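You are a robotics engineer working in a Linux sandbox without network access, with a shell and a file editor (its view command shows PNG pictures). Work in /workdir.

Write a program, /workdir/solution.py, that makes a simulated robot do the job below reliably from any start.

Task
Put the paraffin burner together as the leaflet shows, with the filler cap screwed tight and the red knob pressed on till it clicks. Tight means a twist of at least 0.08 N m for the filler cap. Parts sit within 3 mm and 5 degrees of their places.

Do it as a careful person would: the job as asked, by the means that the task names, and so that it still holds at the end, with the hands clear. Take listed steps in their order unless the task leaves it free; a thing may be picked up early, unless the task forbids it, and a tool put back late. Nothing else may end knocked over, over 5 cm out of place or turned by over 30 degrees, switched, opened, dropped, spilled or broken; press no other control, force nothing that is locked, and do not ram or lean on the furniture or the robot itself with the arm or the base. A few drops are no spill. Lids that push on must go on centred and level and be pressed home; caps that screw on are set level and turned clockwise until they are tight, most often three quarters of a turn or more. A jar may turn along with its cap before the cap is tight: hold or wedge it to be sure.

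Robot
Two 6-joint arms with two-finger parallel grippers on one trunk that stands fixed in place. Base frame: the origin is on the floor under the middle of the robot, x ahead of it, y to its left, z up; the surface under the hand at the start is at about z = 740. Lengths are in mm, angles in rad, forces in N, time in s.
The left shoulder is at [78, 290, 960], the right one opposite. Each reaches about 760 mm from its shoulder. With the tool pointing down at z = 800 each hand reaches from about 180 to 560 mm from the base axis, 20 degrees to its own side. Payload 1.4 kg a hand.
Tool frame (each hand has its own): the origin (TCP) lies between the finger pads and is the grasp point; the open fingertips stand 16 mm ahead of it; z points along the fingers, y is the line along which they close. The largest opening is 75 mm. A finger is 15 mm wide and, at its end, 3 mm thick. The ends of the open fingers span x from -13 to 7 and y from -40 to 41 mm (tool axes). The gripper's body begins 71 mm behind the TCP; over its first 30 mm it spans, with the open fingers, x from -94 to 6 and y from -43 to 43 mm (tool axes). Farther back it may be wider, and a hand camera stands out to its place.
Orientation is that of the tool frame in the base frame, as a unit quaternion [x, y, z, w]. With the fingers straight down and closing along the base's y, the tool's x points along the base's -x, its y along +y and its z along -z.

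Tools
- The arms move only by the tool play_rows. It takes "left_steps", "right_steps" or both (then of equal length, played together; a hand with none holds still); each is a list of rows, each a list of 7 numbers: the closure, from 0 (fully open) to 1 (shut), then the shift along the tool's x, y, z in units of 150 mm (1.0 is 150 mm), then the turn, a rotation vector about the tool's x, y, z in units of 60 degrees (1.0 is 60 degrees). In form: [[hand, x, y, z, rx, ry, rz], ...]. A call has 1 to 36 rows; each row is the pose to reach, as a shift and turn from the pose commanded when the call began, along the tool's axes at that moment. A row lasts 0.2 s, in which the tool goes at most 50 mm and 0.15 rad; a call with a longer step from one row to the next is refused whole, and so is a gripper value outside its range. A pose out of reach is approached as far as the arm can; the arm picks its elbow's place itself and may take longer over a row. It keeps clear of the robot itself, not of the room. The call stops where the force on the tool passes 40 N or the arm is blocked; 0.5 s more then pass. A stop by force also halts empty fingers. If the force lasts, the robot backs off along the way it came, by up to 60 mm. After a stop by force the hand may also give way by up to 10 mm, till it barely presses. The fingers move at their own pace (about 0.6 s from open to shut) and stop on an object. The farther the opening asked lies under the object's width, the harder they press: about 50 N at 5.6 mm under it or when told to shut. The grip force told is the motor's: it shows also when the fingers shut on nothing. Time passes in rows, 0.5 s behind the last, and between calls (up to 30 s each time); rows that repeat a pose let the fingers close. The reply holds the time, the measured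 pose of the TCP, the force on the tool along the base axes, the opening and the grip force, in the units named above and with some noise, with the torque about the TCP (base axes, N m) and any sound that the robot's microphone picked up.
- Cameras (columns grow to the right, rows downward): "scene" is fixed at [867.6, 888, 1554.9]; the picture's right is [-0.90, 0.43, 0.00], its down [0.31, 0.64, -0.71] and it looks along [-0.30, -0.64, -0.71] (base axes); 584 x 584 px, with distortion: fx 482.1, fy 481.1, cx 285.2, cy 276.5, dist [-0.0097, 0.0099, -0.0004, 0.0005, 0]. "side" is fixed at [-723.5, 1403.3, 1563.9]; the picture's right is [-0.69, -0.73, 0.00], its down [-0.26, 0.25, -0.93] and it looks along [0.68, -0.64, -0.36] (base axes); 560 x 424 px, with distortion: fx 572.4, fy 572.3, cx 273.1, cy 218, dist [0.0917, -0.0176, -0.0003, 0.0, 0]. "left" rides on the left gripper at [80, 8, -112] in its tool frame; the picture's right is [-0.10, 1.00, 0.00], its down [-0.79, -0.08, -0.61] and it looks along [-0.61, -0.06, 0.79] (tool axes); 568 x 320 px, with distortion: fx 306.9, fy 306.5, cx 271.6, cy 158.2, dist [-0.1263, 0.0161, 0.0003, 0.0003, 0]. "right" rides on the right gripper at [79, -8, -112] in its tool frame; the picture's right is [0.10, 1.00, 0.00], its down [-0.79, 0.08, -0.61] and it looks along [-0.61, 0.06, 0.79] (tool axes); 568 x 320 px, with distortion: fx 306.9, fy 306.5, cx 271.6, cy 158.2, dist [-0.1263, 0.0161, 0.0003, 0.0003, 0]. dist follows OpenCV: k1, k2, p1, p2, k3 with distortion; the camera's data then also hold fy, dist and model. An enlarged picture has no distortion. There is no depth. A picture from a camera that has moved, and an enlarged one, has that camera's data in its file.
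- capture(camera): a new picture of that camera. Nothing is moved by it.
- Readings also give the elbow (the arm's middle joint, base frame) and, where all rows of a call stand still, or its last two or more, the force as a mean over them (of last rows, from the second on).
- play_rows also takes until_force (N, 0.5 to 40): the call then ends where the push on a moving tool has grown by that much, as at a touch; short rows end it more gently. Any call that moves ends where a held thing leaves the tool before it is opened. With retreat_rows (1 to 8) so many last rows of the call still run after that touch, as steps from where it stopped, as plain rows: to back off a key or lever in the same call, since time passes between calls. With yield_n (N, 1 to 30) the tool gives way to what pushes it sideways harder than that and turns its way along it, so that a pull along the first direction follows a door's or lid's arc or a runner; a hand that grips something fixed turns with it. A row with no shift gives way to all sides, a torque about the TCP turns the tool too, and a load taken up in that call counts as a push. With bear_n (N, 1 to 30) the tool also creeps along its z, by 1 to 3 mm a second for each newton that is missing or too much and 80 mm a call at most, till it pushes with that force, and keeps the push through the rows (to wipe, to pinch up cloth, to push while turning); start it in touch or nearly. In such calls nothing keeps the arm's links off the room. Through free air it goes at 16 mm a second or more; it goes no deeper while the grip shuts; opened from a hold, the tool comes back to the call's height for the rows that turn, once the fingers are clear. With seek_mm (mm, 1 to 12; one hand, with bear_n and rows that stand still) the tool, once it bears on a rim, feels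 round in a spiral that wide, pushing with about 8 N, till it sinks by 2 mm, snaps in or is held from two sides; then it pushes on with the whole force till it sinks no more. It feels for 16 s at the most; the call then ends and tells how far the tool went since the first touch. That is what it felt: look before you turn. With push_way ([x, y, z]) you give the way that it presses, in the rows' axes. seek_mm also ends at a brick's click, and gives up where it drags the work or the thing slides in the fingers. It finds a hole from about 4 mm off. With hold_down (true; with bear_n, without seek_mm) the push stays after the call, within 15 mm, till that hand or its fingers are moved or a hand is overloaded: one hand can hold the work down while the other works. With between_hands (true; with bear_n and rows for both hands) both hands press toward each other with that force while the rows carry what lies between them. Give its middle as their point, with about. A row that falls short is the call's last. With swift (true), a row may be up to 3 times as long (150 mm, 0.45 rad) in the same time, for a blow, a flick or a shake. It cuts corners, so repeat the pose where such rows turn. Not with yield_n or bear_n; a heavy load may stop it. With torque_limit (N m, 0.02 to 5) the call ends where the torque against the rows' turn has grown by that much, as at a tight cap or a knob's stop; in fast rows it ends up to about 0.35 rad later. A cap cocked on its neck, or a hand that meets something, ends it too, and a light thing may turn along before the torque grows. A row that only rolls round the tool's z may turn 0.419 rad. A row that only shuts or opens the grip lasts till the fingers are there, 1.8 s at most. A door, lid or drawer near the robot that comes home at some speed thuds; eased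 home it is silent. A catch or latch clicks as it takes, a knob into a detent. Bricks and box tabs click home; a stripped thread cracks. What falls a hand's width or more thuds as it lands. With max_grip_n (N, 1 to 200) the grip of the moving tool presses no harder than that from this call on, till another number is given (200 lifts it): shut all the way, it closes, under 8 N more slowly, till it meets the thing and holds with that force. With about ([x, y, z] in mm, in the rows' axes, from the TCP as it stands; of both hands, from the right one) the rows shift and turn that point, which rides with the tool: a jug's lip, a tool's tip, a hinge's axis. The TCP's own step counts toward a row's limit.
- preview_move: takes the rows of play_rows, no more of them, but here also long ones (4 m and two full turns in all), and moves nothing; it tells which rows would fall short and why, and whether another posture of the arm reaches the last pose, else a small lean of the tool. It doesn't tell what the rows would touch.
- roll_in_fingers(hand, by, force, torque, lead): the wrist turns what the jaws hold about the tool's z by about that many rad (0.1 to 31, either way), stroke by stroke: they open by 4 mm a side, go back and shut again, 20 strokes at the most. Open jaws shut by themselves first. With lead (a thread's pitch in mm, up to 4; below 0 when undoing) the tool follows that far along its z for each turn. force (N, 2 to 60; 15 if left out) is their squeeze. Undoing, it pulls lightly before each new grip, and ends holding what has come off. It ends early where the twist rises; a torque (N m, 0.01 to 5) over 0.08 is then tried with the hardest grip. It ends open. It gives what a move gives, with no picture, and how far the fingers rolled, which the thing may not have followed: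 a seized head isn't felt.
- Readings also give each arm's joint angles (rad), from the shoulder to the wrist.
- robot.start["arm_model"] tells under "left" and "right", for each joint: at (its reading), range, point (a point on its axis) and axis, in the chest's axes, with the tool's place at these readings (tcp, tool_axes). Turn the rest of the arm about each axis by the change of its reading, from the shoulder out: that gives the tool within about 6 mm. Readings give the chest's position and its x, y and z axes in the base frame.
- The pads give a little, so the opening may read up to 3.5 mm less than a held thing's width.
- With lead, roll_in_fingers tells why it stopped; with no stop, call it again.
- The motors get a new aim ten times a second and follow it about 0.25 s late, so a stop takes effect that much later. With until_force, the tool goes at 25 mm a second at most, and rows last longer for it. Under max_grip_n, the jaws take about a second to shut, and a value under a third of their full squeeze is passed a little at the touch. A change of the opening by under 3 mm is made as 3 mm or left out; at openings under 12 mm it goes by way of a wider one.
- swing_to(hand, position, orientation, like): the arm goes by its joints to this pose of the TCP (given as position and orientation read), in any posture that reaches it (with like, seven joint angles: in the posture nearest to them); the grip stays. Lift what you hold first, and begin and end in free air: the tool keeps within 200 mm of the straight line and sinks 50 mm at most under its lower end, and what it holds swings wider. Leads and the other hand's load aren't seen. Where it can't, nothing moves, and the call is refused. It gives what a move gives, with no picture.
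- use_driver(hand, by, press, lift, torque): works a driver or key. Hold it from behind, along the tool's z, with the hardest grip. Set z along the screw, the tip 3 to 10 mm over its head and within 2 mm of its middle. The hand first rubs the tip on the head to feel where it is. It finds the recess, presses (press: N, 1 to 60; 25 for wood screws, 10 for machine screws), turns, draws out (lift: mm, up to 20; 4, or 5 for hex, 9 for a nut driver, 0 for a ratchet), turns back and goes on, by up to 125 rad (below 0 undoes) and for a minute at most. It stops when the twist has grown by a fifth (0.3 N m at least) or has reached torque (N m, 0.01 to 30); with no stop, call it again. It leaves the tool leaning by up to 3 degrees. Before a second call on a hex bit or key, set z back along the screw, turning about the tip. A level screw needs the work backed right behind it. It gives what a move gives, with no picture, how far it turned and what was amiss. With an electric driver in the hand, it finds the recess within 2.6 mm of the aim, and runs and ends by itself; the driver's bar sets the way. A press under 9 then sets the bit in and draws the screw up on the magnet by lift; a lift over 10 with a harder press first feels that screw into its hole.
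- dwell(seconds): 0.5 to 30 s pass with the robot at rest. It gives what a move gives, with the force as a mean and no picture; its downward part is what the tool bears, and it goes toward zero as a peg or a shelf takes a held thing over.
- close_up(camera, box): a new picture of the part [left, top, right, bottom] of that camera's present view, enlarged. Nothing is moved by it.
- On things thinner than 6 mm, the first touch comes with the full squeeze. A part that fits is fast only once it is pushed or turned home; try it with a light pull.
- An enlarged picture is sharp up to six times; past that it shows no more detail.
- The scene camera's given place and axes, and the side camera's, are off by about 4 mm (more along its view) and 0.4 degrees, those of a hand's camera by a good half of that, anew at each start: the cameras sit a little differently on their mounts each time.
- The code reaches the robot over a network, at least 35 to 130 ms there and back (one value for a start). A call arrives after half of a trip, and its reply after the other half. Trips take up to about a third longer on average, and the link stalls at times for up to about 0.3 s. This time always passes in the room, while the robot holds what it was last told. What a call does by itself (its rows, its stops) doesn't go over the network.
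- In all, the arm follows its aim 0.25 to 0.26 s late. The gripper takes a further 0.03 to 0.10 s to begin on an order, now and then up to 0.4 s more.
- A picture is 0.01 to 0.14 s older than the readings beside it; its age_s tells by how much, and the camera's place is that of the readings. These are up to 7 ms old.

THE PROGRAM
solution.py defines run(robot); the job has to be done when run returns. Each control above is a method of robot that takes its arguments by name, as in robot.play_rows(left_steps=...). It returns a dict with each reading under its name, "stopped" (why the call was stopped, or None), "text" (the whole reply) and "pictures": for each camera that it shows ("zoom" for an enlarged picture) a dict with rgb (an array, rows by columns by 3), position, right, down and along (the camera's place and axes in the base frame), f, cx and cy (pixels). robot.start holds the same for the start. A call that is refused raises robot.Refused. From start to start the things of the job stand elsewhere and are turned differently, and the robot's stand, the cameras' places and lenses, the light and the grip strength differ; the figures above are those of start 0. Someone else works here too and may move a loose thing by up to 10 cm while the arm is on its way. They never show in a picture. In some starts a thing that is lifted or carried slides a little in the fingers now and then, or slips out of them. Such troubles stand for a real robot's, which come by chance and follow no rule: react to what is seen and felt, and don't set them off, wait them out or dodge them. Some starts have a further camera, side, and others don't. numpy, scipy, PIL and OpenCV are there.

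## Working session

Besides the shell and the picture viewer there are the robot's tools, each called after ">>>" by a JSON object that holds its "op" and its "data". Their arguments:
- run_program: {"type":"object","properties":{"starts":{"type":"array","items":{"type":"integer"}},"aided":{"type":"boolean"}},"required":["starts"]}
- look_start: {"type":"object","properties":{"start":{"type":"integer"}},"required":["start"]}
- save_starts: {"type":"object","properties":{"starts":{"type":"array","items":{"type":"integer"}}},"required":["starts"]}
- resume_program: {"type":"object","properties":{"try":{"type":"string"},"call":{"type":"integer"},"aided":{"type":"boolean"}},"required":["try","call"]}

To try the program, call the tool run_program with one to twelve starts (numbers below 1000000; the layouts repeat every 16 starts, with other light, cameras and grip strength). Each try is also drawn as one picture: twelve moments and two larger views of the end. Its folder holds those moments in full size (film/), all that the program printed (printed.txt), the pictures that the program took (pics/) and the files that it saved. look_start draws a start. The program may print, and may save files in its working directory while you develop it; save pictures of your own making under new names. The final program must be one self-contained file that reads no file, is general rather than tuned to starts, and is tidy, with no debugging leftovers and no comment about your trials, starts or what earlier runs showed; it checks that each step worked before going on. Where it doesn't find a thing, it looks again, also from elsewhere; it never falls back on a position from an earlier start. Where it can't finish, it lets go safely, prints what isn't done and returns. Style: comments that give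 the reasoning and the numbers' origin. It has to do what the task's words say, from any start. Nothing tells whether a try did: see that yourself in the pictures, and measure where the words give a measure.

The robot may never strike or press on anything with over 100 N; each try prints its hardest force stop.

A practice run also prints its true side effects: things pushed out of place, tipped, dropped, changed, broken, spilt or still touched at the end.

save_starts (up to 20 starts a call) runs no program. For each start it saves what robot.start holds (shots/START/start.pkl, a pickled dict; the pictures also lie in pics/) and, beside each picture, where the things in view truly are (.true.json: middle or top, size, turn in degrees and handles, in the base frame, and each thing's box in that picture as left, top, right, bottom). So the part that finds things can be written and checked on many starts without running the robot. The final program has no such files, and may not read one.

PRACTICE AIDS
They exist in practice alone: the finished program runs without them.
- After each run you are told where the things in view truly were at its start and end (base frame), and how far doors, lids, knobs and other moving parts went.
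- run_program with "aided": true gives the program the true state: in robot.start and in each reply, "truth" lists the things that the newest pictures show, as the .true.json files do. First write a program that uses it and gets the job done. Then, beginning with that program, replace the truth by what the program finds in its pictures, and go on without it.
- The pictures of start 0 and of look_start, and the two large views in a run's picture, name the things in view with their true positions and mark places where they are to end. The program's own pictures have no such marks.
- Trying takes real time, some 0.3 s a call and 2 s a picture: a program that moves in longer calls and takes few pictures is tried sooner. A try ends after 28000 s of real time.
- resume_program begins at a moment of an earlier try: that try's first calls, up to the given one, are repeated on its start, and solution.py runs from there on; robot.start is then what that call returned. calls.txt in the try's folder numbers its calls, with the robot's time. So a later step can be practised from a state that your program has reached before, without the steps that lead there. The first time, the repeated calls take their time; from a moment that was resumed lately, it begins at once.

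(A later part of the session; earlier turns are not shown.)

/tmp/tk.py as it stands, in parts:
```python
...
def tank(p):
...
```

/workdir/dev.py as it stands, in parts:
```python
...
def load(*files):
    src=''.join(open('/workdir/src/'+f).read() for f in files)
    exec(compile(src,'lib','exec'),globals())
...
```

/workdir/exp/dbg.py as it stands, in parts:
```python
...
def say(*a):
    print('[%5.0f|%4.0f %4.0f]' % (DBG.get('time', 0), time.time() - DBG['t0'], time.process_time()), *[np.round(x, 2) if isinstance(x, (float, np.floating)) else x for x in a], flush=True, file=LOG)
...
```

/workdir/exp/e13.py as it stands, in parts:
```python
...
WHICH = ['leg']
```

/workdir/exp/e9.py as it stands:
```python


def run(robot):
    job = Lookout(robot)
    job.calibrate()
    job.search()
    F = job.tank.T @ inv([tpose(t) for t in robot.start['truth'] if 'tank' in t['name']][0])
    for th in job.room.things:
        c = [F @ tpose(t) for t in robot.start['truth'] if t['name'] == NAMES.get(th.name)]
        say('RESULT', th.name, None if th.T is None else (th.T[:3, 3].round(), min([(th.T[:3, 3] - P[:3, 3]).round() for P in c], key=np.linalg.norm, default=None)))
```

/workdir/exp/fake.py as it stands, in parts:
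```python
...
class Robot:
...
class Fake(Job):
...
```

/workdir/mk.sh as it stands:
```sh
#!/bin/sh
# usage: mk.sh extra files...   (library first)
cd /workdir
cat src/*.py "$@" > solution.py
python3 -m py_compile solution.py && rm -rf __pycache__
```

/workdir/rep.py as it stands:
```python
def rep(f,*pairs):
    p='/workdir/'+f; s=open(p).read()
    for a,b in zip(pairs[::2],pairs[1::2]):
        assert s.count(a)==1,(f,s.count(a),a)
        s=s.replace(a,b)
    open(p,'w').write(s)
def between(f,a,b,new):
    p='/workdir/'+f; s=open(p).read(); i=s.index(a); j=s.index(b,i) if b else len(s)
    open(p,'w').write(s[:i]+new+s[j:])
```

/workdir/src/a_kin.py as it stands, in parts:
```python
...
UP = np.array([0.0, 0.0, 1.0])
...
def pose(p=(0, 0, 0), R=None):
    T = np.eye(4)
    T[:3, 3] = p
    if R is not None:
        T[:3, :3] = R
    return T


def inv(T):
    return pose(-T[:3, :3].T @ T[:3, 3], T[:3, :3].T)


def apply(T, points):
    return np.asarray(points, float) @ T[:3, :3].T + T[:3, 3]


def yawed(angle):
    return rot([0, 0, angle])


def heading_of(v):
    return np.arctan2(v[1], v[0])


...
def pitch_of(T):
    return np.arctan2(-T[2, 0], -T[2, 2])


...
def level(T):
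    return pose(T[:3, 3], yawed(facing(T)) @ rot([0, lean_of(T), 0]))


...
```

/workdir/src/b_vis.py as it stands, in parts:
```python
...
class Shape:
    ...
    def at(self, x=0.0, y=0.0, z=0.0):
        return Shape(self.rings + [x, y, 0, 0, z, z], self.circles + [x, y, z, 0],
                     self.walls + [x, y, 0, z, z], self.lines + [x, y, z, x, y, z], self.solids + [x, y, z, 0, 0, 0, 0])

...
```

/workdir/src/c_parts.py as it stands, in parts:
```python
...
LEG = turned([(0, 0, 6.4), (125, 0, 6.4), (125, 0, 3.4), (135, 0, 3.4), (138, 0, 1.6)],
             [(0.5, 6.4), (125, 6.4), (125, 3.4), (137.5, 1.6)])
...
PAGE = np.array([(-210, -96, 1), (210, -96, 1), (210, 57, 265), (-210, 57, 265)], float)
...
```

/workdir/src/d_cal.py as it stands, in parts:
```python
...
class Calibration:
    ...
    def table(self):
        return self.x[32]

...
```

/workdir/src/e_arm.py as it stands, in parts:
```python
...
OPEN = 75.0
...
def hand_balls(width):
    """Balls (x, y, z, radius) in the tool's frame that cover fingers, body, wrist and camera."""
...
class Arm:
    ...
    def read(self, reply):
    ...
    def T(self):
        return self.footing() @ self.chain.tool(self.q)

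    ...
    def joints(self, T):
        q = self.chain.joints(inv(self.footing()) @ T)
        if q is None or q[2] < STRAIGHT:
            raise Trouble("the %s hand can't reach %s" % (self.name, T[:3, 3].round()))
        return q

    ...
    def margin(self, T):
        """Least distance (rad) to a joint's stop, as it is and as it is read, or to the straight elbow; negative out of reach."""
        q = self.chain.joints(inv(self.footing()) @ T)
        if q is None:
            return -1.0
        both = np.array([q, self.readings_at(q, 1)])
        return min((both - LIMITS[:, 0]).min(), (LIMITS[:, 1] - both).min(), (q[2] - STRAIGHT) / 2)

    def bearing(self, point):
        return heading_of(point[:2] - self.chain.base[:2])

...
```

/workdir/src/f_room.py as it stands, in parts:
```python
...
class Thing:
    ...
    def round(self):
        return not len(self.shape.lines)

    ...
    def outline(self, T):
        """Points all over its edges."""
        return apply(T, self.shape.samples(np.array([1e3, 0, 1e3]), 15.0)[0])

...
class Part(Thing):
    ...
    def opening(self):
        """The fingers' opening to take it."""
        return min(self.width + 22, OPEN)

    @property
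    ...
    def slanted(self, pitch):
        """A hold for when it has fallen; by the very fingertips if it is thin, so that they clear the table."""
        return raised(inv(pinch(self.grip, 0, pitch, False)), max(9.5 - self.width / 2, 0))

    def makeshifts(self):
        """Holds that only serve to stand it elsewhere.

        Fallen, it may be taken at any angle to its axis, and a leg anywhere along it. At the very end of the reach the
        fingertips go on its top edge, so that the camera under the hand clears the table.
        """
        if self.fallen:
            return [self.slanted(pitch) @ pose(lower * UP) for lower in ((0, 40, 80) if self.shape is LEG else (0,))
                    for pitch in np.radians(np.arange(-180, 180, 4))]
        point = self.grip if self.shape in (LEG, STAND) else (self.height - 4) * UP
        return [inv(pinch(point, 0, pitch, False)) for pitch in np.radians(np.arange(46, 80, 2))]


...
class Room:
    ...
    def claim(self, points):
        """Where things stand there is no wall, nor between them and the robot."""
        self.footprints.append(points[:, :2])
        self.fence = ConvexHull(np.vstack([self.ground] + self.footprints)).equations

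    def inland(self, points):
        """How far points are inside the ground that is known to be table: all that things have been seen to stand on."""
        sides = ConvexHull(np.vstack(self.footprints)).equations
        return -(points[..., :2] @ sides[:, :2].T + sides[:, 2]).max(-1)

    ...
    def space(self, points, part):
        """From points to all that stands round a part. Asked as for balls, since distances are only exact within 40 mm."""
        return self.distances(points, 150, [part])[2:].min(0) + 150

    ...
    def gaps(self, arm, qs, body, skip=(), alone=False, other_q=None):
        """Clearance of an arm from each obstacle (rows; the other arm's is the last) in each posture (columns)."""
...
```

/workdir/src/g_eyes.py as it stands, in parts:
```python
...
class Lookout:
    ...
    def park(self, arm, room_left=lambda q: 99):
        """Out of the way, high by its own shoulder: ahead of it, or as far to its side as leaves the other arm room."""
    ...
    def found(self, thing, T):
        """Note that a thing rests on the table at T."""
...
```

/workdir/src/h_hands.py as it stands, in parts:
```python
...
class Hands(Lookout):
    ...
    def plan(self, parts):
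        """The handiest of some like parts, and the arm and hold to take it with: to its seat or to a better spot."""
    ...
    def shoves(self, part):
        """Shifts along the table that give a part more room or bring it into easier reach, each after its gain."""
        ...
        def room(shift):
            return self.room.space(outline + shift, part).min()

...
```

View /workdir/runs/035_start38/film.png

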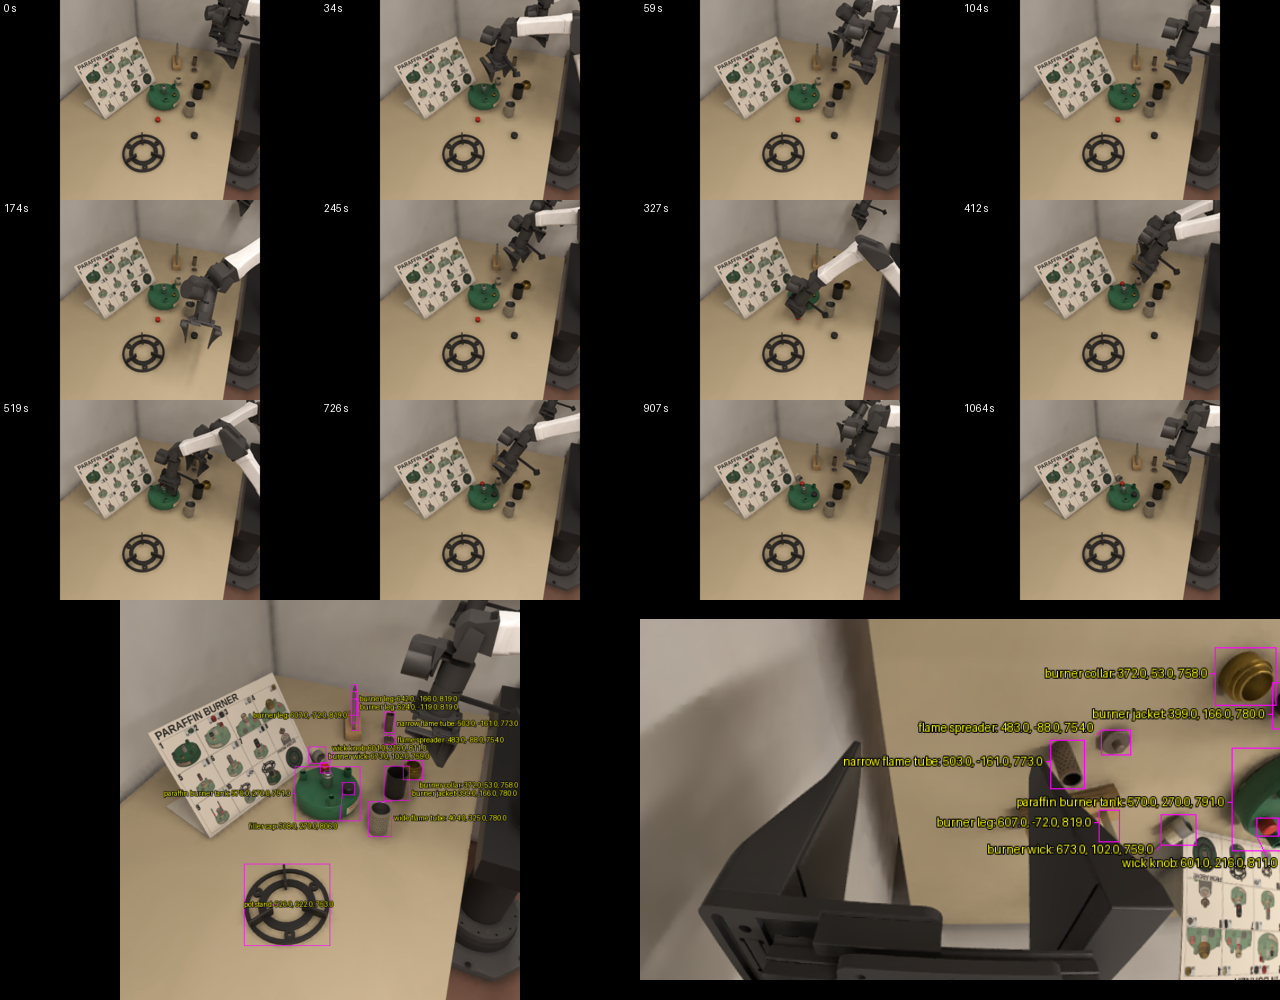

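```bash
cd /workdir && ls -t exp | head -30; cat exp/fake.py; grep -n "leaflet\|^.*tank \[" runs/035_start38/log.txt | tail -4 | cut -c1-250; cat src/c_parts.py
```

```text
e17.py
pin8.py
pin7.py
pin6.py
e16.py
pin5.py
pin4.py
pin3.py
pin2.py
ends.py
pin.py
e15.py
fake3.py
weak.py
e14.py
vote.py
mottle.py
r3.py
rematch.py
r2.py
legsweep2.py
ridge.py
e13.py
legsweep.py
cham.py
under.py
ends3.py
fake2.py
fake.py
feas.py
# kinematic dry run on the saved layouts: no vision, no contact
import sys, pickle, time, glob
src=''.join(open(f).read() for f in sorted(glob.glob('/workdir/src/*.py')))
exec(compile(src,'lib','exec'),globals())
np.set_printoptions(precision=1,suppress=True,linewidth=200)
DBG={}; OUT=[]; VERB=len(sys.argv)>2
def say(*a):
    if VERB and not a[0].startswith((' ','grasp','width')): print(*[round(float(x),1) if isinstance(x,float) else x for x in a],flush=True)
    if a[0]=='TROUBLE' and sum('!' in o for o in OUT[-6:])>2 and 'no hand' in str(a[2]): raise SystemExit
    if a[0]=='plan': OUT.append('\n  %-11s %4.1f %s%3.0f %s'%(a[1],a[2],a[3][0],a[4],'' if a[5]=='direct' else '(direct %.0f)'%a[-1]))
    if a[0]=='set down at': OUT.append(' ->%s%s'%(a[1].round().astype(int),a[4].astype(int)))
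    if a[0]=='screw': OUT.append(' screw %s%.0f/%d'%(a[1][0],a[2],a[3]))
    if a[0]=='TROUBLE': OUT.append(' !%s'%a[2])
def note(*a): pass
NAMES = {'knob': 'wick knob', 'filler cap': 'filler cap', 'wick': 'burner wick', 'collar': 'burner collar', 'narrow tube': 'narrow flame tube', 'wide tube': 'wide flame tube', 'jacket': 'burner jacket', 'spreader': 'flame spreader', 'leg': 'burner leg', 'pot stand': 'pot stand', 'tank': 'paraffin burner tank', 'leg holder': 'leg holder'}
def tpose(t): return pose([t["centre"][0], t["centre"][1], t["foot_top_z"][0]], yawed(np.radians(t["yaw"] + (30 if "tank" in t["name"] or "stand" in t["name"] else 0))))
class Robot:
    Refused=type('R',(Exception,),{})
    def __init__(s,n):
        s.start=pickle.load(open(f'/workdir/shots/{n}/start.pkl','rb')); s.r=dict(s.start); s.ch={'left':Chain(1),'right':Chain(-1)}; s.t=0
        s.q={k:np.delete(s.start[k+'_joint angles'],2) for k in s.ch}; s.grab={'left':0,'right':0}
    def out(s,k):
        s.r[k+'_joint angles']=np.insert(s.q[k],2,0); s.r[k+'_position']=s.ch[k].tool(s.q[k])[:3,3]; s.r['text']='snap'; s.r[k+'_moment']=[0,0,0.3 if s.t>1e9 else 0]; return dict(s.r)
    def play_rows(s,**kw):
        k='left' if 'left_steps' in kw else 'right'; row=np.array(kw[k+'_steps'][-1]); s.t+=.2*len(kw[k+'_steps'])+.6
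        s.q[k]=s.ch[k].joints(moved(s.ch[k].tool(s.q[k]),row[1:]*np.repeat([150,np.pi/3],3)))
        s.r[k+'_width']=max(75*(1-row[0]),s.grab[k] if row[0]==1 else 0); return s.out(k)
    def swing_to(s,hand,**kw): return s.out(hand)
rng=np.random.default_rng(1)
class Fake(Job):
    def look(s,*a,**k): return None
    def calibrate(s): s.tank.T=s.true['paraffin burner tank']; s.tank.missing=False; s.room.claim(s.tank.outline(s.tank.T)); [s.park(a) for a in s.arms]
    def sight_tank(s,arm): return True
    def search(s):
        if s.leaflet.T is not None: raise SystemExit
        for t in [s.holder]+s.parts:
            if t.missing: s.found(t,s.true[NAMES[t.name]])
        c=s.tank.T[:3,3]; h=heading_of(c)-0.22
        for r in range(800,1000,10):
            s.leaflet.T=pose([*(around(r,np.degrees(h))),740],yawed(h-np.pi/2))
            if all(LEAFLET.distance(apply(inv(s.leaflet.T),t.outline(t.T))).min()>35 for t in [s.tank,s.holder]+s.parts if t.T is not None): break
    def measure(s,arm,thing,T,reach,turn=0,hidden=None): s.robot.grab[arm.name]=thing.width; return pose(np.r_[rng.normal(0,.7,2),0])@T
    def review(s,*a): pass
    def travel(s,arm,goal,opening=None,polite=True):
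        ok=Job.travel(s,arm,goal,opening,polite)
        if not ok and VERB:
            names=['fence','floor','trunk']+[t.name for t in s.room.things if t.T is not None]+['own','other']
            body=arm.body() if opening is None else np.vstack([arm.body(),arm.body(opening)])
            print('NOWAY',arm.name,'margin %.2f'%arm.margin(goal),goal[:3,3],'other at',s.room.other(arm).T[:3,3])
            for tag,q in (('from',arm.q),('to',arm.joints(goal))):
                g=s.room.gaps(arm,[q],body)[:,0]; print('   ',tag,[(n,round(x)) for n,x in zip(names,g) if x<45])
        return ok
    def face(s,arm,point,*a):
        ok=Job.face(s,arm,point,*a)
        if not ok: OUT.append(' NOFACE'); VERB and print('NOFACE',arm.name,point,a[:3])
        elif VERB and a[2] in (230,400): print('   face',arm.name,'swing %.1f pitch %.1f d %.0f'%(wrap(facing(arm.T)-arm.bearing(point)),pitch_of(arm.T),np.linalg.norm(arm.camera(arm.readings)[:3,3]-point)),'wanted %.1f'%a[0],'angle to other %.0f'%np.degrees(wrap(facing(arm.T)-facing(s.room.other(arm).T))))
        return ok
    def sight_load(s,*a): pass
    def sight(s,*a): return np.eye(4)
    def anchored(s,*a,**k): return None
    def inspect(s,part): return s.seat(part)
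    def take(s,arm,part,hold):
        Job.take(s,arm,part,hold); g=apply(arm.hold,part.grip); arm.hold=pose(g+rng.normal(0,1.5,3)*[1,0,1])@pose(R=rot([0,rng.normal(0,.02),0]))@pose(-g)@arm.hold
L=pickle.load(open('/workdir/layouts.pkl','rb'))
for n in map(int,sys.argv[1].split(',')):
    t0=time.time(); job=Fake(Robot(n)); job.true={t['name']:tpose(t) for t in L[n]}; OUT.clear()
    lg=[np.array(t['centre']) for t in L[n] if 'leg' in t['name'] and 'hold' not in t['name']]
    if 'leg holder' not in job.true and lg: job.true['leg holder']=pose([*np.mean(lg,0)[:2],740],yawed(heading_of(lg[-1]-lg[0])))
    _p=print
    if not VERB: print=lambda *a:None
    try: job.assemble(); job.withdraw()
    except SystemExit: pass
    print=_p
    print('== layout',n,'done' if job.parts[-1].done else 'FAILED','cpu %.0f s, robot %.0f s'%(time.time()-t0,job.robot.t),' |'.join(' '.join(l.split()) for l in ''.join(OUT).split('\n')),flush=True)
126:[  535| 982  142] tank [572.25 269.66 740.28] -1.06 [0, 0, 0, 0, 0, 0, 0, 0, 0, 0, 0, 0, 0, 0, 0] 38.94
216:[  708|1147  149] tank [572.31 270.48 740.29] -1.06 [0, 0, 0, 0, 0, 0, 0, 0, 0, 0, 0, 0, 0, 0, 0, 1] 57.4
218:[  714|1151  150] tank [572.84 269.81 740.34] -1.06 [0, 0, 0, 0, 0, 0, 0, 0, 0, 0, 0, 0, 0, 0, 0, 1, 1] 58.36
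249:[  882|1301  185] tank [572.63 269.68 740.35] -1.06 [0, 0, 0, 0, 0, 0, 0, 0, 0, 0, 0, 0, 0, 0, 0, 1, 1, 1] 60.94


# ---------------------------------------------------------------- the burner
# All sizes were measured in enlarged pictures; z counts from each thing's foot.

def around(radius, degrees):
    return radius * np.array([np.cos(np.radians(degrees)), np.sin(np.radians(degrees))])


def tube(bore, radius, height):
    return turned([(0, bore, radius), (height, bore, radius)], [(0, bore), (0, radius), (height - 0.3, radius), (height, bore)])


def button(bore, radius, height, chamfer):
    levels = [(0, bore, radius), (12, bore, radius), (12, 0, radius), (height - chamfer, 0, radius), (height, 0, radius - chamfer)]
    return turned(levels, [(0, bore), (0, radius), (height - chamfer, radius), (height, radius - chamfer)])


def slab(x0, x1, y, z0, z1, degrees=0):
    """The top and upright edges of a block that spans x0 to x1 and -y to y, turned about z."""
    corners = apply(pose(R=yawed(np.radians(degrees))), [(x0, -y, z1), (x1, -y, z1), (x1, y, z1), (x0, y, z1)])
    return Shape(lines=[np.r_[a, b] for a, b in zip(corners, np.roll(corners, 1, 0))]
                 + [np.r_[a, a[:2], z0] for a in corners])


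SOCKETS = [around(74.0, a) for a in (60, 180, 300)]
NECK, SPINDLE = around(62.0, 240), around(62.0, 0)
FINS = (0, 120, 240)
TANK_BODY = turned([(4, 0, 89.4), (44.8, 0, 89.4), (55, 0, 85.9)], [(44.8, 89.4), (55, 85.9)])
WICK_TUBE = turned([(55, 0, 15.1), (94, 0, 15.1), (95, 0, 11.3), (100.9, 0, 11.3), (103, 0, 9.6)],
                   [(55, 15.1), (93.8, 15.1), (100.9, 11.3), (103, 7.6)])
SOCKET = turned([(55, 6.8, 10.9), (77.4, 6.8, 10.9), (78.9, 8.1, 10.9)], [(55, 10.9), (78.9, 10.9), (77.4, 6.8)])
FILLER_NECK = turned([(55, 0, 12), (67.3, 0, 12), (69, 0, 10.3)], [(55, 12), (67.3, 12), (69.1, 8.8)]).at(*NECK)
KNOB_SPINDLE = turned([(55, 0, 8), (61, 0, 8), (61, 0, 3), (72.3, 0, 3)], [(55, 8), (61, 8), (71.8, 3)]).at(*SPINDLE)
TANK = sum((SOCKET.at(*s) for s in SOCKETS), TANK_BODY + WICK_TUBE + FILLER_NECK + KNOB_SPINDLE)

# For a first, rough search: what is round, with the soft edge at the foot.
TANK_ROUGH = TANK_BODY + WICK_TUBE + Shape(circles=(0, 0, 3, 89.4))

KNOB, CAP = button(3.3, 12.9, 19.0, 2.0), button(13.3, 15.8, 18.2, 1.5)
WICK = turned([(0, 16.6, 19), (1.2, 15.4, 19), (44, 15.4, 19)],
              [(0, 16.6), (1.2, 15.4), (0, 19), (22, 19), (43.8, 19), (43.8, 15.4)])
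COLLAR = turned([(0, 19.5, 29.8), (22, 19.5, 29.8), (22, 19.5, 26.4), (27, 19.5, 26.4), (28, 19.5, 25.4),
                 (28, 19.5, 22.1), (35, 19.5, 22.1), (36, 19.5, 21.1)],
                [(0, 19.5), (0, 29.8), (22, 29.8), (22, 26.4), (27, 26.4), (28, 22.1), (35, 22.1), (36.2, 19.5)])
NARROW, WIDE, JACKET = tube(12.5, 14.7, 66.0), tube(23.4, 25.4, 80.4), tube(27.6, 29.8, 80.0)
SPREADER = turned([(0, 0, 9), (2, 0, 11.3), (10, 0, 11.3), (10, 0, 20), (12.1, 0, 20), (13, 0, 19), (13, 0, 7),
                   (26.5, 0, 7), (28, 0, 5.5)], [(10, 20), (12.1, 20), (13, 7), (26.5, 7)])
LEG = turned([(0, 0, 6.4), (125, 0, 6.4), (125, 0, 3.4), (135, 0, 3.4), (138, 0, 1.6)],
             [(0.5, 6.4), (125, 6.4), (125, 3.4), (137.5, 1.6)])
STAND_RINGS = sum((turned([(0, a, b), (5.1, a, b)], [(0, a), (0, b), (5.1, a), (5.1, b)]) for a, b in ((45.9, 63.8), (84, 93.7))),
                  Shape())
STAND = sum([turned([(0, 3.7, 11.4), (6.2, 3.7, 11.4)], [(6.2, 3.7), (6.2, 11.4)]).at(*s) for s in SOCKETS]
            + [slab(36.7, 93.1, 2.7, 5.1, 24.7, a) for a in FINS]
            + [Shape(solids=(*around(r, a), 15, 0, 0, 10, 2.7)) for a in FINS for r in (39, 52, 65, 78, 91)], STAND_RINGS)
SLOTS = [np.array([x, 0, 10.0]) for x in (-50, 0, 50)]      # where the legs stand in their holder
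HOLDER = (slab(-78, 78, 28, 0, 32) + Shape(lines=slab(-78, 78, 28, 0, 0).lines[:4]) + block((-78, -28, 0), (78, 28, 32))
          + Shape(rings=[(x, 0, -1, 28, 0, 32) for x in (-50, -25, 0, 25, 50)]))

# The leans (degrees) at which a fallen part can come to rest, from its outline. The tubes are alike at both ends.
RESTS = {KNOB: (90, 180), CAP: (90, 180), WICK: (90, 180), COLLAR: (90, 122, 180), SPREADER: (42, 132, 180),
         NARROW: (90,), WIDE: (90,), JACKET: (90,), LEG: (90,)}

# The leaflet leans back by 30 degrees on its prop.
PAGE = np.array([(-210, -96, 1), (210, -96, 1), (210, 57, 265), (-210, 57, 265)], float)
LEAFLET = sum((block((-210, -96 + 0.58 * z, 0), (210, 96, z + 15)) for z in range(0, 265, 15)),
              Shape(lines=np.c_[PAGE, np.roll(PAGE, 1, 0)]))
# In the base frame: the plate that the arms stand on, their feet and the pole between them.
TRUNK = block((-85, -432, 805), (165, 432, 860)) + Shape(solids=[(60, 300, 910, 0, 0, 50, 56), (60, -300, 910, 0, 0, 50, 56),
                                                                 (0, 0, 1200, 0, 0, 400, 25)])
```

```bash
cd /workdir && cat exp/fake3.py | head -60; cat > exp/w38.py <<'E'
import sys; sys.argv=['x','']
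src=open('/workdir/exp/fake.py').read().split("L=pickle.load")[0]
exec(src)
rec=pickle.load(open('/workdir/runs/035_start38/n063.pkl','rb'))
job=Fake(Robot(6)); H={}
for v in rec['views']:
    for n,s,P in v['hiders']: H.setdefault(n,P)
job.tank.T=H['tank']; job.room.claim(job.tank.outline(job.tank.T)); job.leaflet.T=H['leaflet']
for t in [job.holder]+job.parts:
    if t.name in H and t.name!='leg': job.found(t,H[t.name])
job.room.claim(np.array([[539,428,0],[341,451,0],[541,95,0.]]))
for p in job.parts[:2]: job.tank.shape+=p.shape.at(*p.seat)
w=job.parts[2]; job.found(w,level(rec['items'][0][1]))
[job.park(a) for a in job.arms]
print('wick',w.T,'axis heading',np.degrees(heading_of(w.T[:,2])),'bearing',[np.degrees(a.bearing(w.T[:3,3])) for a in job.arms])
print('leaflet corners',apply(job.leaflet.T,PAGE))
print('room',job.room.space(w.outline(w.T),w).min(),'inland',job.room.inland(apply(w.T,w.middle)))
print([(round(g),s[:2].round()) for g,s in job.shoves(w)])
E
OMP_NUM_THREADS=1 python3 exp/w38.py
```

```text
# dry run of the recovery: one part lies somewhere
import sys
args=sys.argv[1:]; sys.argv=['x','']
s=open('/workdir/exp/fake.py').read(); exec(s[:s.index("L=pickle.load")])
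L=pickle.load(open('/workdir/layouts.pkl','rb'))
for seed in map(int,args[0].split(',')):
    r=np.random.default_rng(seed); n=int(r.integers(16)); t0=time.time(); job=Fake(Robot(n)); job.true={t['name']:tpose(t) for t in L[n]}; OUT.clear()
    lg=[np.array(t['centre']) for t in L[n] if 'leg' in t['name'] and 'hold' not in t['name']]
    if 'leg holder' not in job.true and lg: job.true['leg holder']=pose([*np.mean(lg,0)[:2],740],yawed(heading_of(lg[-1]-lg[0])))
    job.calibrate(); job.search(); k=seed%11; part=job.parts[k]
    for p in job.parts[:k]: job.tank.shape+=p.shape.at(*p.seat); p.T,p.done,p.placed,p.slot=None,True,True,None
    home=part.T[:3,3]; part.lose(home); part.slot=None; part.last=None; lean=r.choice(part.leans[1:])
    while True:
        u=r.uniform(); p=home*(1-u)+u*job.tank.T[:3,3]+r.normal(0,60,3); T=pose([*p[:2],740],yawed(r.uniform(0,6.3)))@part.rest(lean)
        if job.room.vacant(part,T): break
    job.found(part,T); tr=0
    job.forget=lambda p:None
    for _ in range(4):
        try: job.plan([part]); part.placed=True; break
        except DeadEnd: break
        except Trouble: OUT.append(' nudged to %s'%apply(part.T,part.middle)[:2].astype(int))
    if not part.placed and part.T is not None:
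        names=['fence','floor','trunk']+[t.name for t in job.room.things if t.T is not None and t is not part]
        d=job.room.distances(part.outline(part.T),0,[part]).min(1); OUT.append(str([(a,int(b)) for a,b in zip(names,d) if b<60 and a!='floor']))
        OUT.append(str([(int(np.linalg.norm(p[:2]-a.chain.base[:2])),int(np.degrees(wrap(facing(part.T)-a.bearing(p),np.pi)))) for a in job.arms]))
    print(seed,'L%d'%n,part.name,int(np.degrees(lean)),p[:2].astype(int),'ok' if part.placed else 'FAILED','%.0fs'%(time.time()-t0),' |'.join(' '.join(l.split()) for l in ''.join(OUT).split('\n')).replace(part.name+' ','').replace('(direct inf) ',''),flush=True)
    if not part.placed and len(args)>1:
        sp=job.spots(part); f=[(job.taking(a,part,h,part.T)[0],a,h) for a in job.arms for h in part.makeshifts()]
        print('spots',[s[:2,3].astype(int).tolist() for s in sp]); print('takes',[(a.name[0],int(np.degrees(pitch_of(inv(h)))),int(c)) for c,a,h in f if c<np.inf])
        R=job.relays(part); print('relays',len(R),sum(c<np.inf for c,S in R),[(int(c),int(np.degrees(lean_of(S))),int(np.degrees(facing(S)))) for c,S in R if c<np.inf][::4], 'facing',np.degrees(facing(part.T)))
wick [[  0.    0.5   0.9 657.3]
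 [ -0.    0.9  -0.5 109.2]
 [ -1.    0.    0.  759. ]
 [  0.    0.    0.    1. ]] axis heading -31.60187367502654 bearing [np.float64(-17.714018078140075), np.float64(34.41861108128195)]
leaflet corners [[ 800.5  529.2  741.9]
 [ 686.3  125.   741.9]
 [ 833.5   83.4 1005.9]
 [ 947.8  487.6 1005.9]]
room 11.335032742005296 inland 27.685205164134345
[(34, array([-38.,  32.])), (43, array([-47.,  17.])), (52, array([-50.,   0.])), (58, array([-47., -17.])), (58, array([-38., -32.])), (53, array([-25., -43.])), (41, array([ -9., -49.])), (60, array([-94.,  34.])), (91, array([-100.,    0.])), (110, array([-94., -34.])), (62, array([-77., -64.])), (22, array([-50., -87.])), (11, array([-17., -98.])), (79, array([-141.,   51.])), (125, array([-150.,    0.])), (127, array([-141.,  -51.])), (54, array([-115.,  -96.]))]
```

```bash
cd /workdir && nproc && free -g | head -2 && mkdir -p f3 && (time (seq 100 187 | xargs -P $(nproc) -I{} sh -c 'OMP_NUM_THREADS=1 timeout 400 python3 exp/fake3.py {} > f3/a{}.txt 2>&1')) 2>&1 | grep real; cat f3/a*.txt | grep -c " ok "; cat f3/a*.txt | grep -v " ok " | cut -c1-220
```

```text
2
               total        used        free      shared  buff/cache   available
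Mem:               3           0           3           0           0           3
real	7m57.533s
82
105 L4 jacket 90 [574 186] FAILED 24s  |inf l-25 nudged to [564 127] |inf l-25 nudged to [619 222] |inf l-25 nudged to [629 163] |inf l-25 [('tank', 46), ('leaflet', 52)][(527, 86), (708, 30)]
115 L10 wide tube 90 [201 264] FAILED 7s  |inf l-25 [('trunk', 19)][(145, 77), (581, -13)]
125 L7 narrow tube 90 [588 -56] FAILED 6s  |inf l-25 nudged to [ 607 -164] |inf l-25 [('leaflet', 40)][(637, -44), (581, 76)]
136 L15 narrow tube 90 [658 -82] FAILED 6s  |inf l-25 [('leaflet', 42), ('jacket', 16)][(710, 78), (636, 25)]
141 L6 leg 90 [666  -1] FAILED 4s  |inf l-25 [('leaflet', 44), ('holder', 22), ('leg', 52)][(677, -68), (676, 59)]
171 L12 jacket 90 [562   7] FAILED 17s  |inf l-25 nudged to [592 -44] |inf l-25 nudged to [ 602 -103] |inf l-25 nudged to [572 -51] |inf l-25 nudged to [ 583 -110][('leaflet', 43), ('leg holder', 40), ('leg', 41), ('leg'
```

```bash
cd /workdir && python3 - <<'E'
from rep import *
rep('src/f_room.py', '''        """The fingers' opening to take it."""
        return min(self.width + 22, OPEN)
''', '''        """The fingers' opening to take it; less if it has fallen, as it then tends to lie close to something."""
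        return min(self.width + (14 if self.fallen else 22), OPEN)
''', '''        Fallen, it may be taken at any angle to its axis, and a leg anywhere along it. At the very end of the reach the
        fingertips go on its top edge, so that the camera under the hand clears the table.
''', '''        Fallen, it may be taken at any angle to its axis, and a long one anywhere along it. At the very end of the reach
        the fingertips go on its top edge, so that the camera under the hand clears the table.
''', '''            return [self.slanted(pitch) @ pose(lower * UP) for lower in ((0, 40, 80) if self.shape is LEG else (0,))
                    for pitch in np.radians(np.arange(-180, 180, 4))]
''', '''            return [self.slanted(pitch) @ pose(share * self.grip) for share in ((0, 0.375, 0.75) if self.height > 40 else (0,))
                    for pitch in np.radians(np.arange(-180, 180, 4))]
''')
E
cat >> exp/w38.py <<'E'
VERB=True; t0=time.time(); job.forget=lambda p:None
try: job.plan([w])
except Trouble as t: print(t)
print(time.time()-t0)
names=['fence','floor','trunk']+[t.name for t in job.room.things if t.T is not None]+['own']
for a in job.arms:
    for k,h in enumerate(w.makeshifts()):
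        for V in (np.eye(4),pose(R=yawed(np.pi))):
            G=w.T@V@inv(h)
            if -1.2<pitch_of(G)<1.45 and a.margin(G)>0.015 and k%2==0:
                g=job.room.gaps(a,[a.joints(G)],hand_balls(w.opening),alone=True)[:,0]
                print(a.name,k//90,round(np.degrees(pitch_of(G))),'%.2f'%a.margin(G),[(n,round(x,1)) for n,x in zip(names,g.tolist()) if x<6])
E
OMP_NUM_THREADS=1 python3 exp/w38.py | tail -n +10 | head -50; for s in 105 115 125 136 141 171; do echo $s; done | xargs -P 2 -I{} sh -c 'OMP_NUM_THREADS=1 timeout 400 python3 exp/fake3.py {} > f3/b{}.txt 2>&1'; cat f3/b*.txt | cut -c1-250
```

```text
[(34, array([-38.,  32.])), (43, array([-47.,  17.])), (52, array([-50.,   0.])), (58, array([-47., -17.])), (58, array([-38., -32.])), (53, array([-25., -43.])), (41, array([ -9., -49.])), (60, array([-94.,  34.])), (91, array([-100.,    0.])), (110, array([-94., -34.])), (62, array([-77., -64.])), (22, array([-50., -87.])), (11, array([-17., -98.])), (79, array([-141.,   51.])), (125, array([-150.,    0.])), (127, array([-141.,  -51.])), (54, array([-115.,  -96.]))]
plan wick inf left -25.0 direct takes inf mounts inf direct inf
no hand could take the wick where it was
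6.26602840423584
left 0 42 0.14 [('tank', -16.7), ('leaflet', 1.0)]
left 0 50 0.32 [('tank', -19.3), ('leaflet', 1.1)]
left 0 58 0.42 [('floor', -5.3), ('tank', -19.6), ('leaflet', 1.1)]
left 0 66 0.49 [('floor', -27.3), ('tank', -6.4), ('leaflet', 1.2)]
left 0 74 0.53 [('floor', -48.7), ('tank', -7.6), ('leaflet', 0.3)]
left 0 82 0.50 [('floor', -69.2), ('tank', -29.6), ('leaflet', -1.0), ('jacket', -0.7)]
left 1 42 0.22 [('tank', -16.9), ('leaflet', 0.1)]
left 1 50 0.37 [('tank', -22.3), ('leaflet', 0.4)]
left 1 58 0.47 [('floor', -5.4), ('tank', -22.4), ('leaflet', 0.6)]
left 1 66 0.53 [('floor', -27.3), ('tank', -7.7), ('leaflet', 0.7)]
left 1 74 0.57 [('floor', -48.8), ('tank', -11.9), ('leaflet', 0.2)]
left 1 82 0.46 [('floor', -69.2), ('tank', -34.0), ('leaflet', -0.3), ('jacket', -6.1)]
left 2 34 0.02 [('tank', -10.8), ('leaflet', 3.7)]
left 2 42 0.28 [('tank', -17.0), ('leaflet', 3.6)]
left 2 50 0.41 [('tank', -23.9), ('leaflet', 3.8)]
left 2 58 0.50 [('floor', -5.4), ('tank', -23.9), ('leaflet', 4.1)]
left 2 66 0.57 [('floor', -27.4), ('tank', -10.0), ('leaflet', 4.4)]
left 2 74 0.60 [('floor', -48.8), ('tank', -13.7), ('leaflet', 4.2)]
left 2 82 0.42 [('floor', -69.3), ('tank', -33.7), ('leaflet', 4.0), ('jacket', -10.2)]
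105 L4 jacket 90 [574 186] ok 11s  |inf l-25 nudged to [564 127] |70.3 r144 (direct inf)
115 L10 wide tube 90 [201 264] ok 7s  |71.8 l-128 (direct inf)
125 L7 narrow tube 90 [588 -56] FAILED 7s  |inf l-25 nudged to [ 607 -164] |inf l-25 [('leaflet', 40)][(637, -44), (581, 76)]
136 L15 narrow tube 90 [658 -82] FAILED 6s  |inf l-25 [('leaflet', 42), ('jacket', 16)][(710, 78), (636, 25)]
141 L6 leg 90 [666  -1] FAILED 4s  |inf l-25 [('leaflet', 44), ('holder', 22), ('leg', 52)][(677, -68), (676, 59)]
171 L12 jacket 90 [562   7] FAILED 22s  |inf l-25 nudged to [592 -44] |inf l-25 nudged to [ 602 -103] |inf l-25 nudged to [572 -51] |inf l-25 nudged to [ 583 -110][('leaflet', 43), ('leg holder', 40), ('leg', 41), ('leg', 41)][(581, -67), (589, 51)]
```

```bash
cd /workdir && for f in exp/e9.py exp/e1[0-6].py; do echo "== $f"; grep -m1 "^#" $f; done; cat exp/e12.py; cat exp/e15.py
```

```text
== exp/e9.py
== exp/e10.py
== exp/e11.py
== exp/e12.py
# practice only: let parts go on the way, to see how they land and to get pictures of that
== exp/e13.py
# practice only: let parts fall on purpose, then run the recovery till they stand again
== exp/e14.py
# practice only: legs alone, watching the holder
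== exp/e15.py
# practice only: exercise find_in_holder and nudge
== exp/e16.py
# practice only: legs alone; each falls out of the fingers once on its way, and the ordinary loop has to cope

# practice only: let parts go on the way, to see how they land and to get pictures of that
def pack(v): return dict(T=v.T, q=v.readings, arm=v.arm.name, f=v.f, c=v.c, rgb=cv2.imencode('.png', v.rgb)[1], free=cv2.imencode('.png', v.free)[1], hiders=[(t.name, vars(t.shape), P) for t, P in v.hiders.items()])
def run(robot):
    job = Job(robot); rng = np.random.default_rng(int(robot.start['left_position'][0] * 10))
    job.calibrate()
    job.brush_up(); job.find_leaflet()
    tr = truth_now(robot); K = job.tank.T
    from_truth(job, tr); job.tank.T = K
    for t in job.room.things:
        if t.T is not None: t.missing = False; job.room.claim(t.outline(t.T))
    job.room.floor, job.album = job.calibration.table, []
    out = []
    for part in job.parts:
        try:
            if part.T is None: continue
            p, arm, hold = job.plan([part]); job.take(arm, part, hold)
            cost, S = job.mounting(arm, part, arm.hold)
            if S is None: S = job.standing(arm, part, arm.hold, job.spots(part)[0])[1]; goal = raised(S, 30) @ inv(arm.hold)
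            else: goal = raised(S, job.over(part)) @ inv(arm.hold)
            job.park(job.room.other(arm), lambda oq: job.room.gaps(arm, [arm.joints(goal)], arm.body(), other_q=oq)[-1, 0])
            rows = arm.steps(job.room.route(arm, goal, arm.body(), 22), 30)[:36]
            k = int(rng.uniform(.1, .8) * len(rows)); cl = float(np.clip(1 - part.opening / OPEN, 0, 1))
            R = [[1.0 if i < k else cl] + (twist_between(arm.command, T) / np.repeat([150, np.pi / 3], 3)).tolist() for i, T in enumerate(rows[:k + 3])]
            arm.read(robot.play_rows(**{arm.name + '_steps': R})); arm.command = rows[:k + 3][-1]; arm.opening = part.opening
            if arm.reply['stopped']: arm.command, arm.in_step = arm.chain.tool(arm.q), False
            at = apply(arm.T @ arm.hold, [0, 0, 0]); arm.load = None
            a = truth_now(robot); robot.dwell(seconds=5); 
            job.room.floor += 150; job.back_off(arm, 120); views = []
            for each, swing in ((arm, -.6), (arm, .6), (job.room.other(arm), 0)):
                if each is not arm: job.park(arm)
                if job.face(each, np.r_[at[:2], 760], swing, .2, 420, job.room.things): views.append(pack(job.look(each)))
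            job.park(job.room.other(arm)); job.room.floor -= 150
            b = truth_now(robot); new = lambda L: [t for t in L if t['name'] == NAMES[part.name] and not any(t['centre'] == u['centre'] for u in tr)]
            say('DROP', part.name, at, '->', [(t['centre'], t['tilt']) for t in new(a)], [(t['centre'], t['tilt'], t['yaw'], t['foot_top_z']) for t in new(b)])
            out.append(dict(name=part.name, at=at, truth=b, new=new(b), views=views)); tr = b
            pickle.dump(out, open('drops.pkl', 'wb'))
        except Exception as e:
            say('FAILED', part.name, repr(e)); job.room.floor = job.calibration.table
            for arm in job.arms:
                arm.fingers(OPEN); arm.load = None

# practice only: exercise find_in_holder and nudge
def run(robot):
    job = Job(robot)
    job.calibrate()
    job.search()
    def tr(part): return [(t['centre'], t['tilt']) for t in robot.capture(camera='scene').get('truth', []) if t['name'] == NAMES[part.name]][:3]
    leg = job.legs[0]
    def recover(part, want):
        troubles = 0
        for _ in range(10):
            if troubles > 6 or want(): break
            try:
                job.step(part)
                say('STEP', [a.load and a.load.name for a in job.arms], tr(part))
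            except Trouble as e:
                say('TROUBLE', part.name, e, tr(part)); troubles += e.weight
        say('RESULT', part.name, want(), tr(part))
    # 1. a leg drops back into the holder
    job.step(leg)
    arm = [a for a in job.arms if a.load][0]
    say('TAKEN', tr(leg))
    T = arm.T
    arm.go(raised(T, -32), lag=arm.lag, stride=4)
    arm.fingers(leg.ajar); arm.load = None; leg.lose(arm.T[:3, 3]); job.back_off(arm, 55)
    say('DROPPED BACK', tr(leg))
    recover(leg, lambda: any(a.load for a in job.arms))
    # 2. lay it on the table, push it, find it again
    for arm in job.arms:
        if arm.load:
            leg.fallen = True; spots = job.spots(leg); leg.fallen = False
            for S in spots[::-1]:
                G = pinch(S[:3, 3] + UP * 125, arm.bearing(S[:3, 3]), pitch_of(inv(arm.hold)) + .5, False)
                if arm.margin(G) > .03 and job.room.gaps(arm, [arm.joints(G)], arm.body(), alone=True).min() > 8 and job.travel(arm, G): break
            arm.fingers(leg.opening); arm.load = None; leg.lose(arm.T[:3, 3]); robot.dwell(seconds=3)
            say('DROPPED', tr(leg))
            for a in job.arms: job.back_off(a, job.calibration.table + 200 - a.T[2, 3])
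            job.search()
    for part in [leg] + sorted(job.parts[:8], key=lambda p: -max([g for g, _ in job.shoves(p)] + [0]) if p.T is not None else 1)[:3]:
        if part.T is None: say('NOT FOUND', part.name); continue
        say('===== nudge', part.name, apply(part.T, part.middle), tr(part))
        try:
            ok = job.nudge(part)
            say('NUDGED', ok, apply(part.T, part.middle), tr(part))
            job.forget(part)
            for a in job.arms: job.back_off(a, job.calibration.table + 200 - a.T[2, 3])
            job.search()
            say('FOUND', None if part.T is None else (apply(part.T, part.middle), np.degrees(lean_of(part.T))), tr(part))
        except Trouble as e:
            say('TROUBLE', e)
    job.withdraw()
```

```bash
cd /workdir && cat exp/e13.py
```

```text
# practice only: let parts fall on purpose, then run the recovery till they stand again
def run(robot):
    job = Job(robot); seed = int(robot.start['left_position'][0] * 10 + robot.start['left_position'][1] * 100); rng = np.random.default_rng(abs(seed))
    job.calibrate()
    job.search()
    def tr(part): return [(t['centre'], t['tilt']) for arm in ('scene',) for t in robot.capture(camera=arm).get('truth', []) if t['name'] == NAMES[part.name] and t['centre'][2] != 819][:3]
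    parts = [p for p in job.parts if p.name in WHICH] if WHICH else job.parts[:10]
    for part in parts:
        say('=====', part.name)
        try:
            if part.T is None: continue
            p, arm, hold = job.plan([part]); job.take(arm, part, hold)
            lean = rng.choice(np.radians(RESTS[part.shape])) if part.round else 0
            part.fallen = True; spots = job.spots(part)[:6]; part.fallen = False
            for k in rng.permutation(len(spots)):
                S = spots[k]; tip = (rng.uniform(.9, 1.5) if lean < 1.6 else rng.uniform(1.5, 2.0)) * (1 if pitch_of(inv(arm.hold)) < .1 else -1) * part.round
                pitch = np.clip(pitch_of(inv(arm.hold)) + tip, -1.35, 1.35)
                G = pinch(S[:3, 3] + UP * (110 if abs(pitch) > 1 else 75), arm.bearing(S[:3, 3]) + rng.choice([-1, 1]) * (1.6 if pitch < 0 else .5), pitch, False)
                if arm.margin(G) > .03 and job.room.gaps(arm, [arm.joints(G)], arm.body(), alone=True).min() > 15 and job.travel(arm, G): break
            arm.fingers(part.opening); arm.load = None; part.lose(arm.T[:3, 3]); robot.dwell(seconds=3)
            say('DROPPED', part.name, tr(part))
        except Trouble as e:
            say('SETUP FAILED', e)
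        troubles = 0
        while troubles < 3 and (part.T is None or part.fallen):
            try:
                if part.T is None and not any(a.load for a in job.arms):
                    for arm in job.arms: job.back_off(arm, job.calibration.table + 200 - arm.T[2, 3])
                    job.search()
                    say('FOUND', None if part.T is None else (apply(part.T, part.middle), np.degrees(lean_of(part.T))), tr(part))
                    if part.T is None: troubles = 9
                else:
                    job.step(part)
                    if not any(a.load for a in job.arms): say('LEFT', tr(part))
            except Trouble as e:
                say('TROUBLE', part.name, e, tr(part)); troubles += 1 + 2 * ('no hand' in str(e))
        say('RESULT', part.name, 'ok' if troubles < 3 else 'FAILED', tr(part))
        part.missing = False
        for arm in job.arms:
            if arm.load: arm.fingers(OPEN); arm.load = None
WHICH = ['leg']
```

```bash
cd /workdir && sed -i 's/(14 if self.fallen else 22)/(15 if self.fallen else 22)/' src/f_room.py && sed "s/^WHICH = .*/WHICH = ['wick', 'narrow tube', 'wide tube', 'jacket']/" exp/e13.py > exp/e18.py && python3 - <<'E'
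from rep import *
rep('exp/e18.py', "    parts = [p for p in job.parts if p.name in WHICH] if WHICH else job.parts[:10]\n", """    parts = [p for p in job.parts if p.name in WHICH] + [job.parts[rng.choice([0, 1, 7, 8])]]
    take = job.take
    def taking(arm, part, hold):
        say('TAKE', part.name, part.fallen, arm.name, apply(inv(hold), [0, 0, 10.5]))
        take(arm, part, hold)
    job.take = taking
""")
E
./mk.sh exp/dbg.py exp/e18.py && python3 -m py_compile solution.py && rm -rf __pycache__ && echo built
```

```text
built
```

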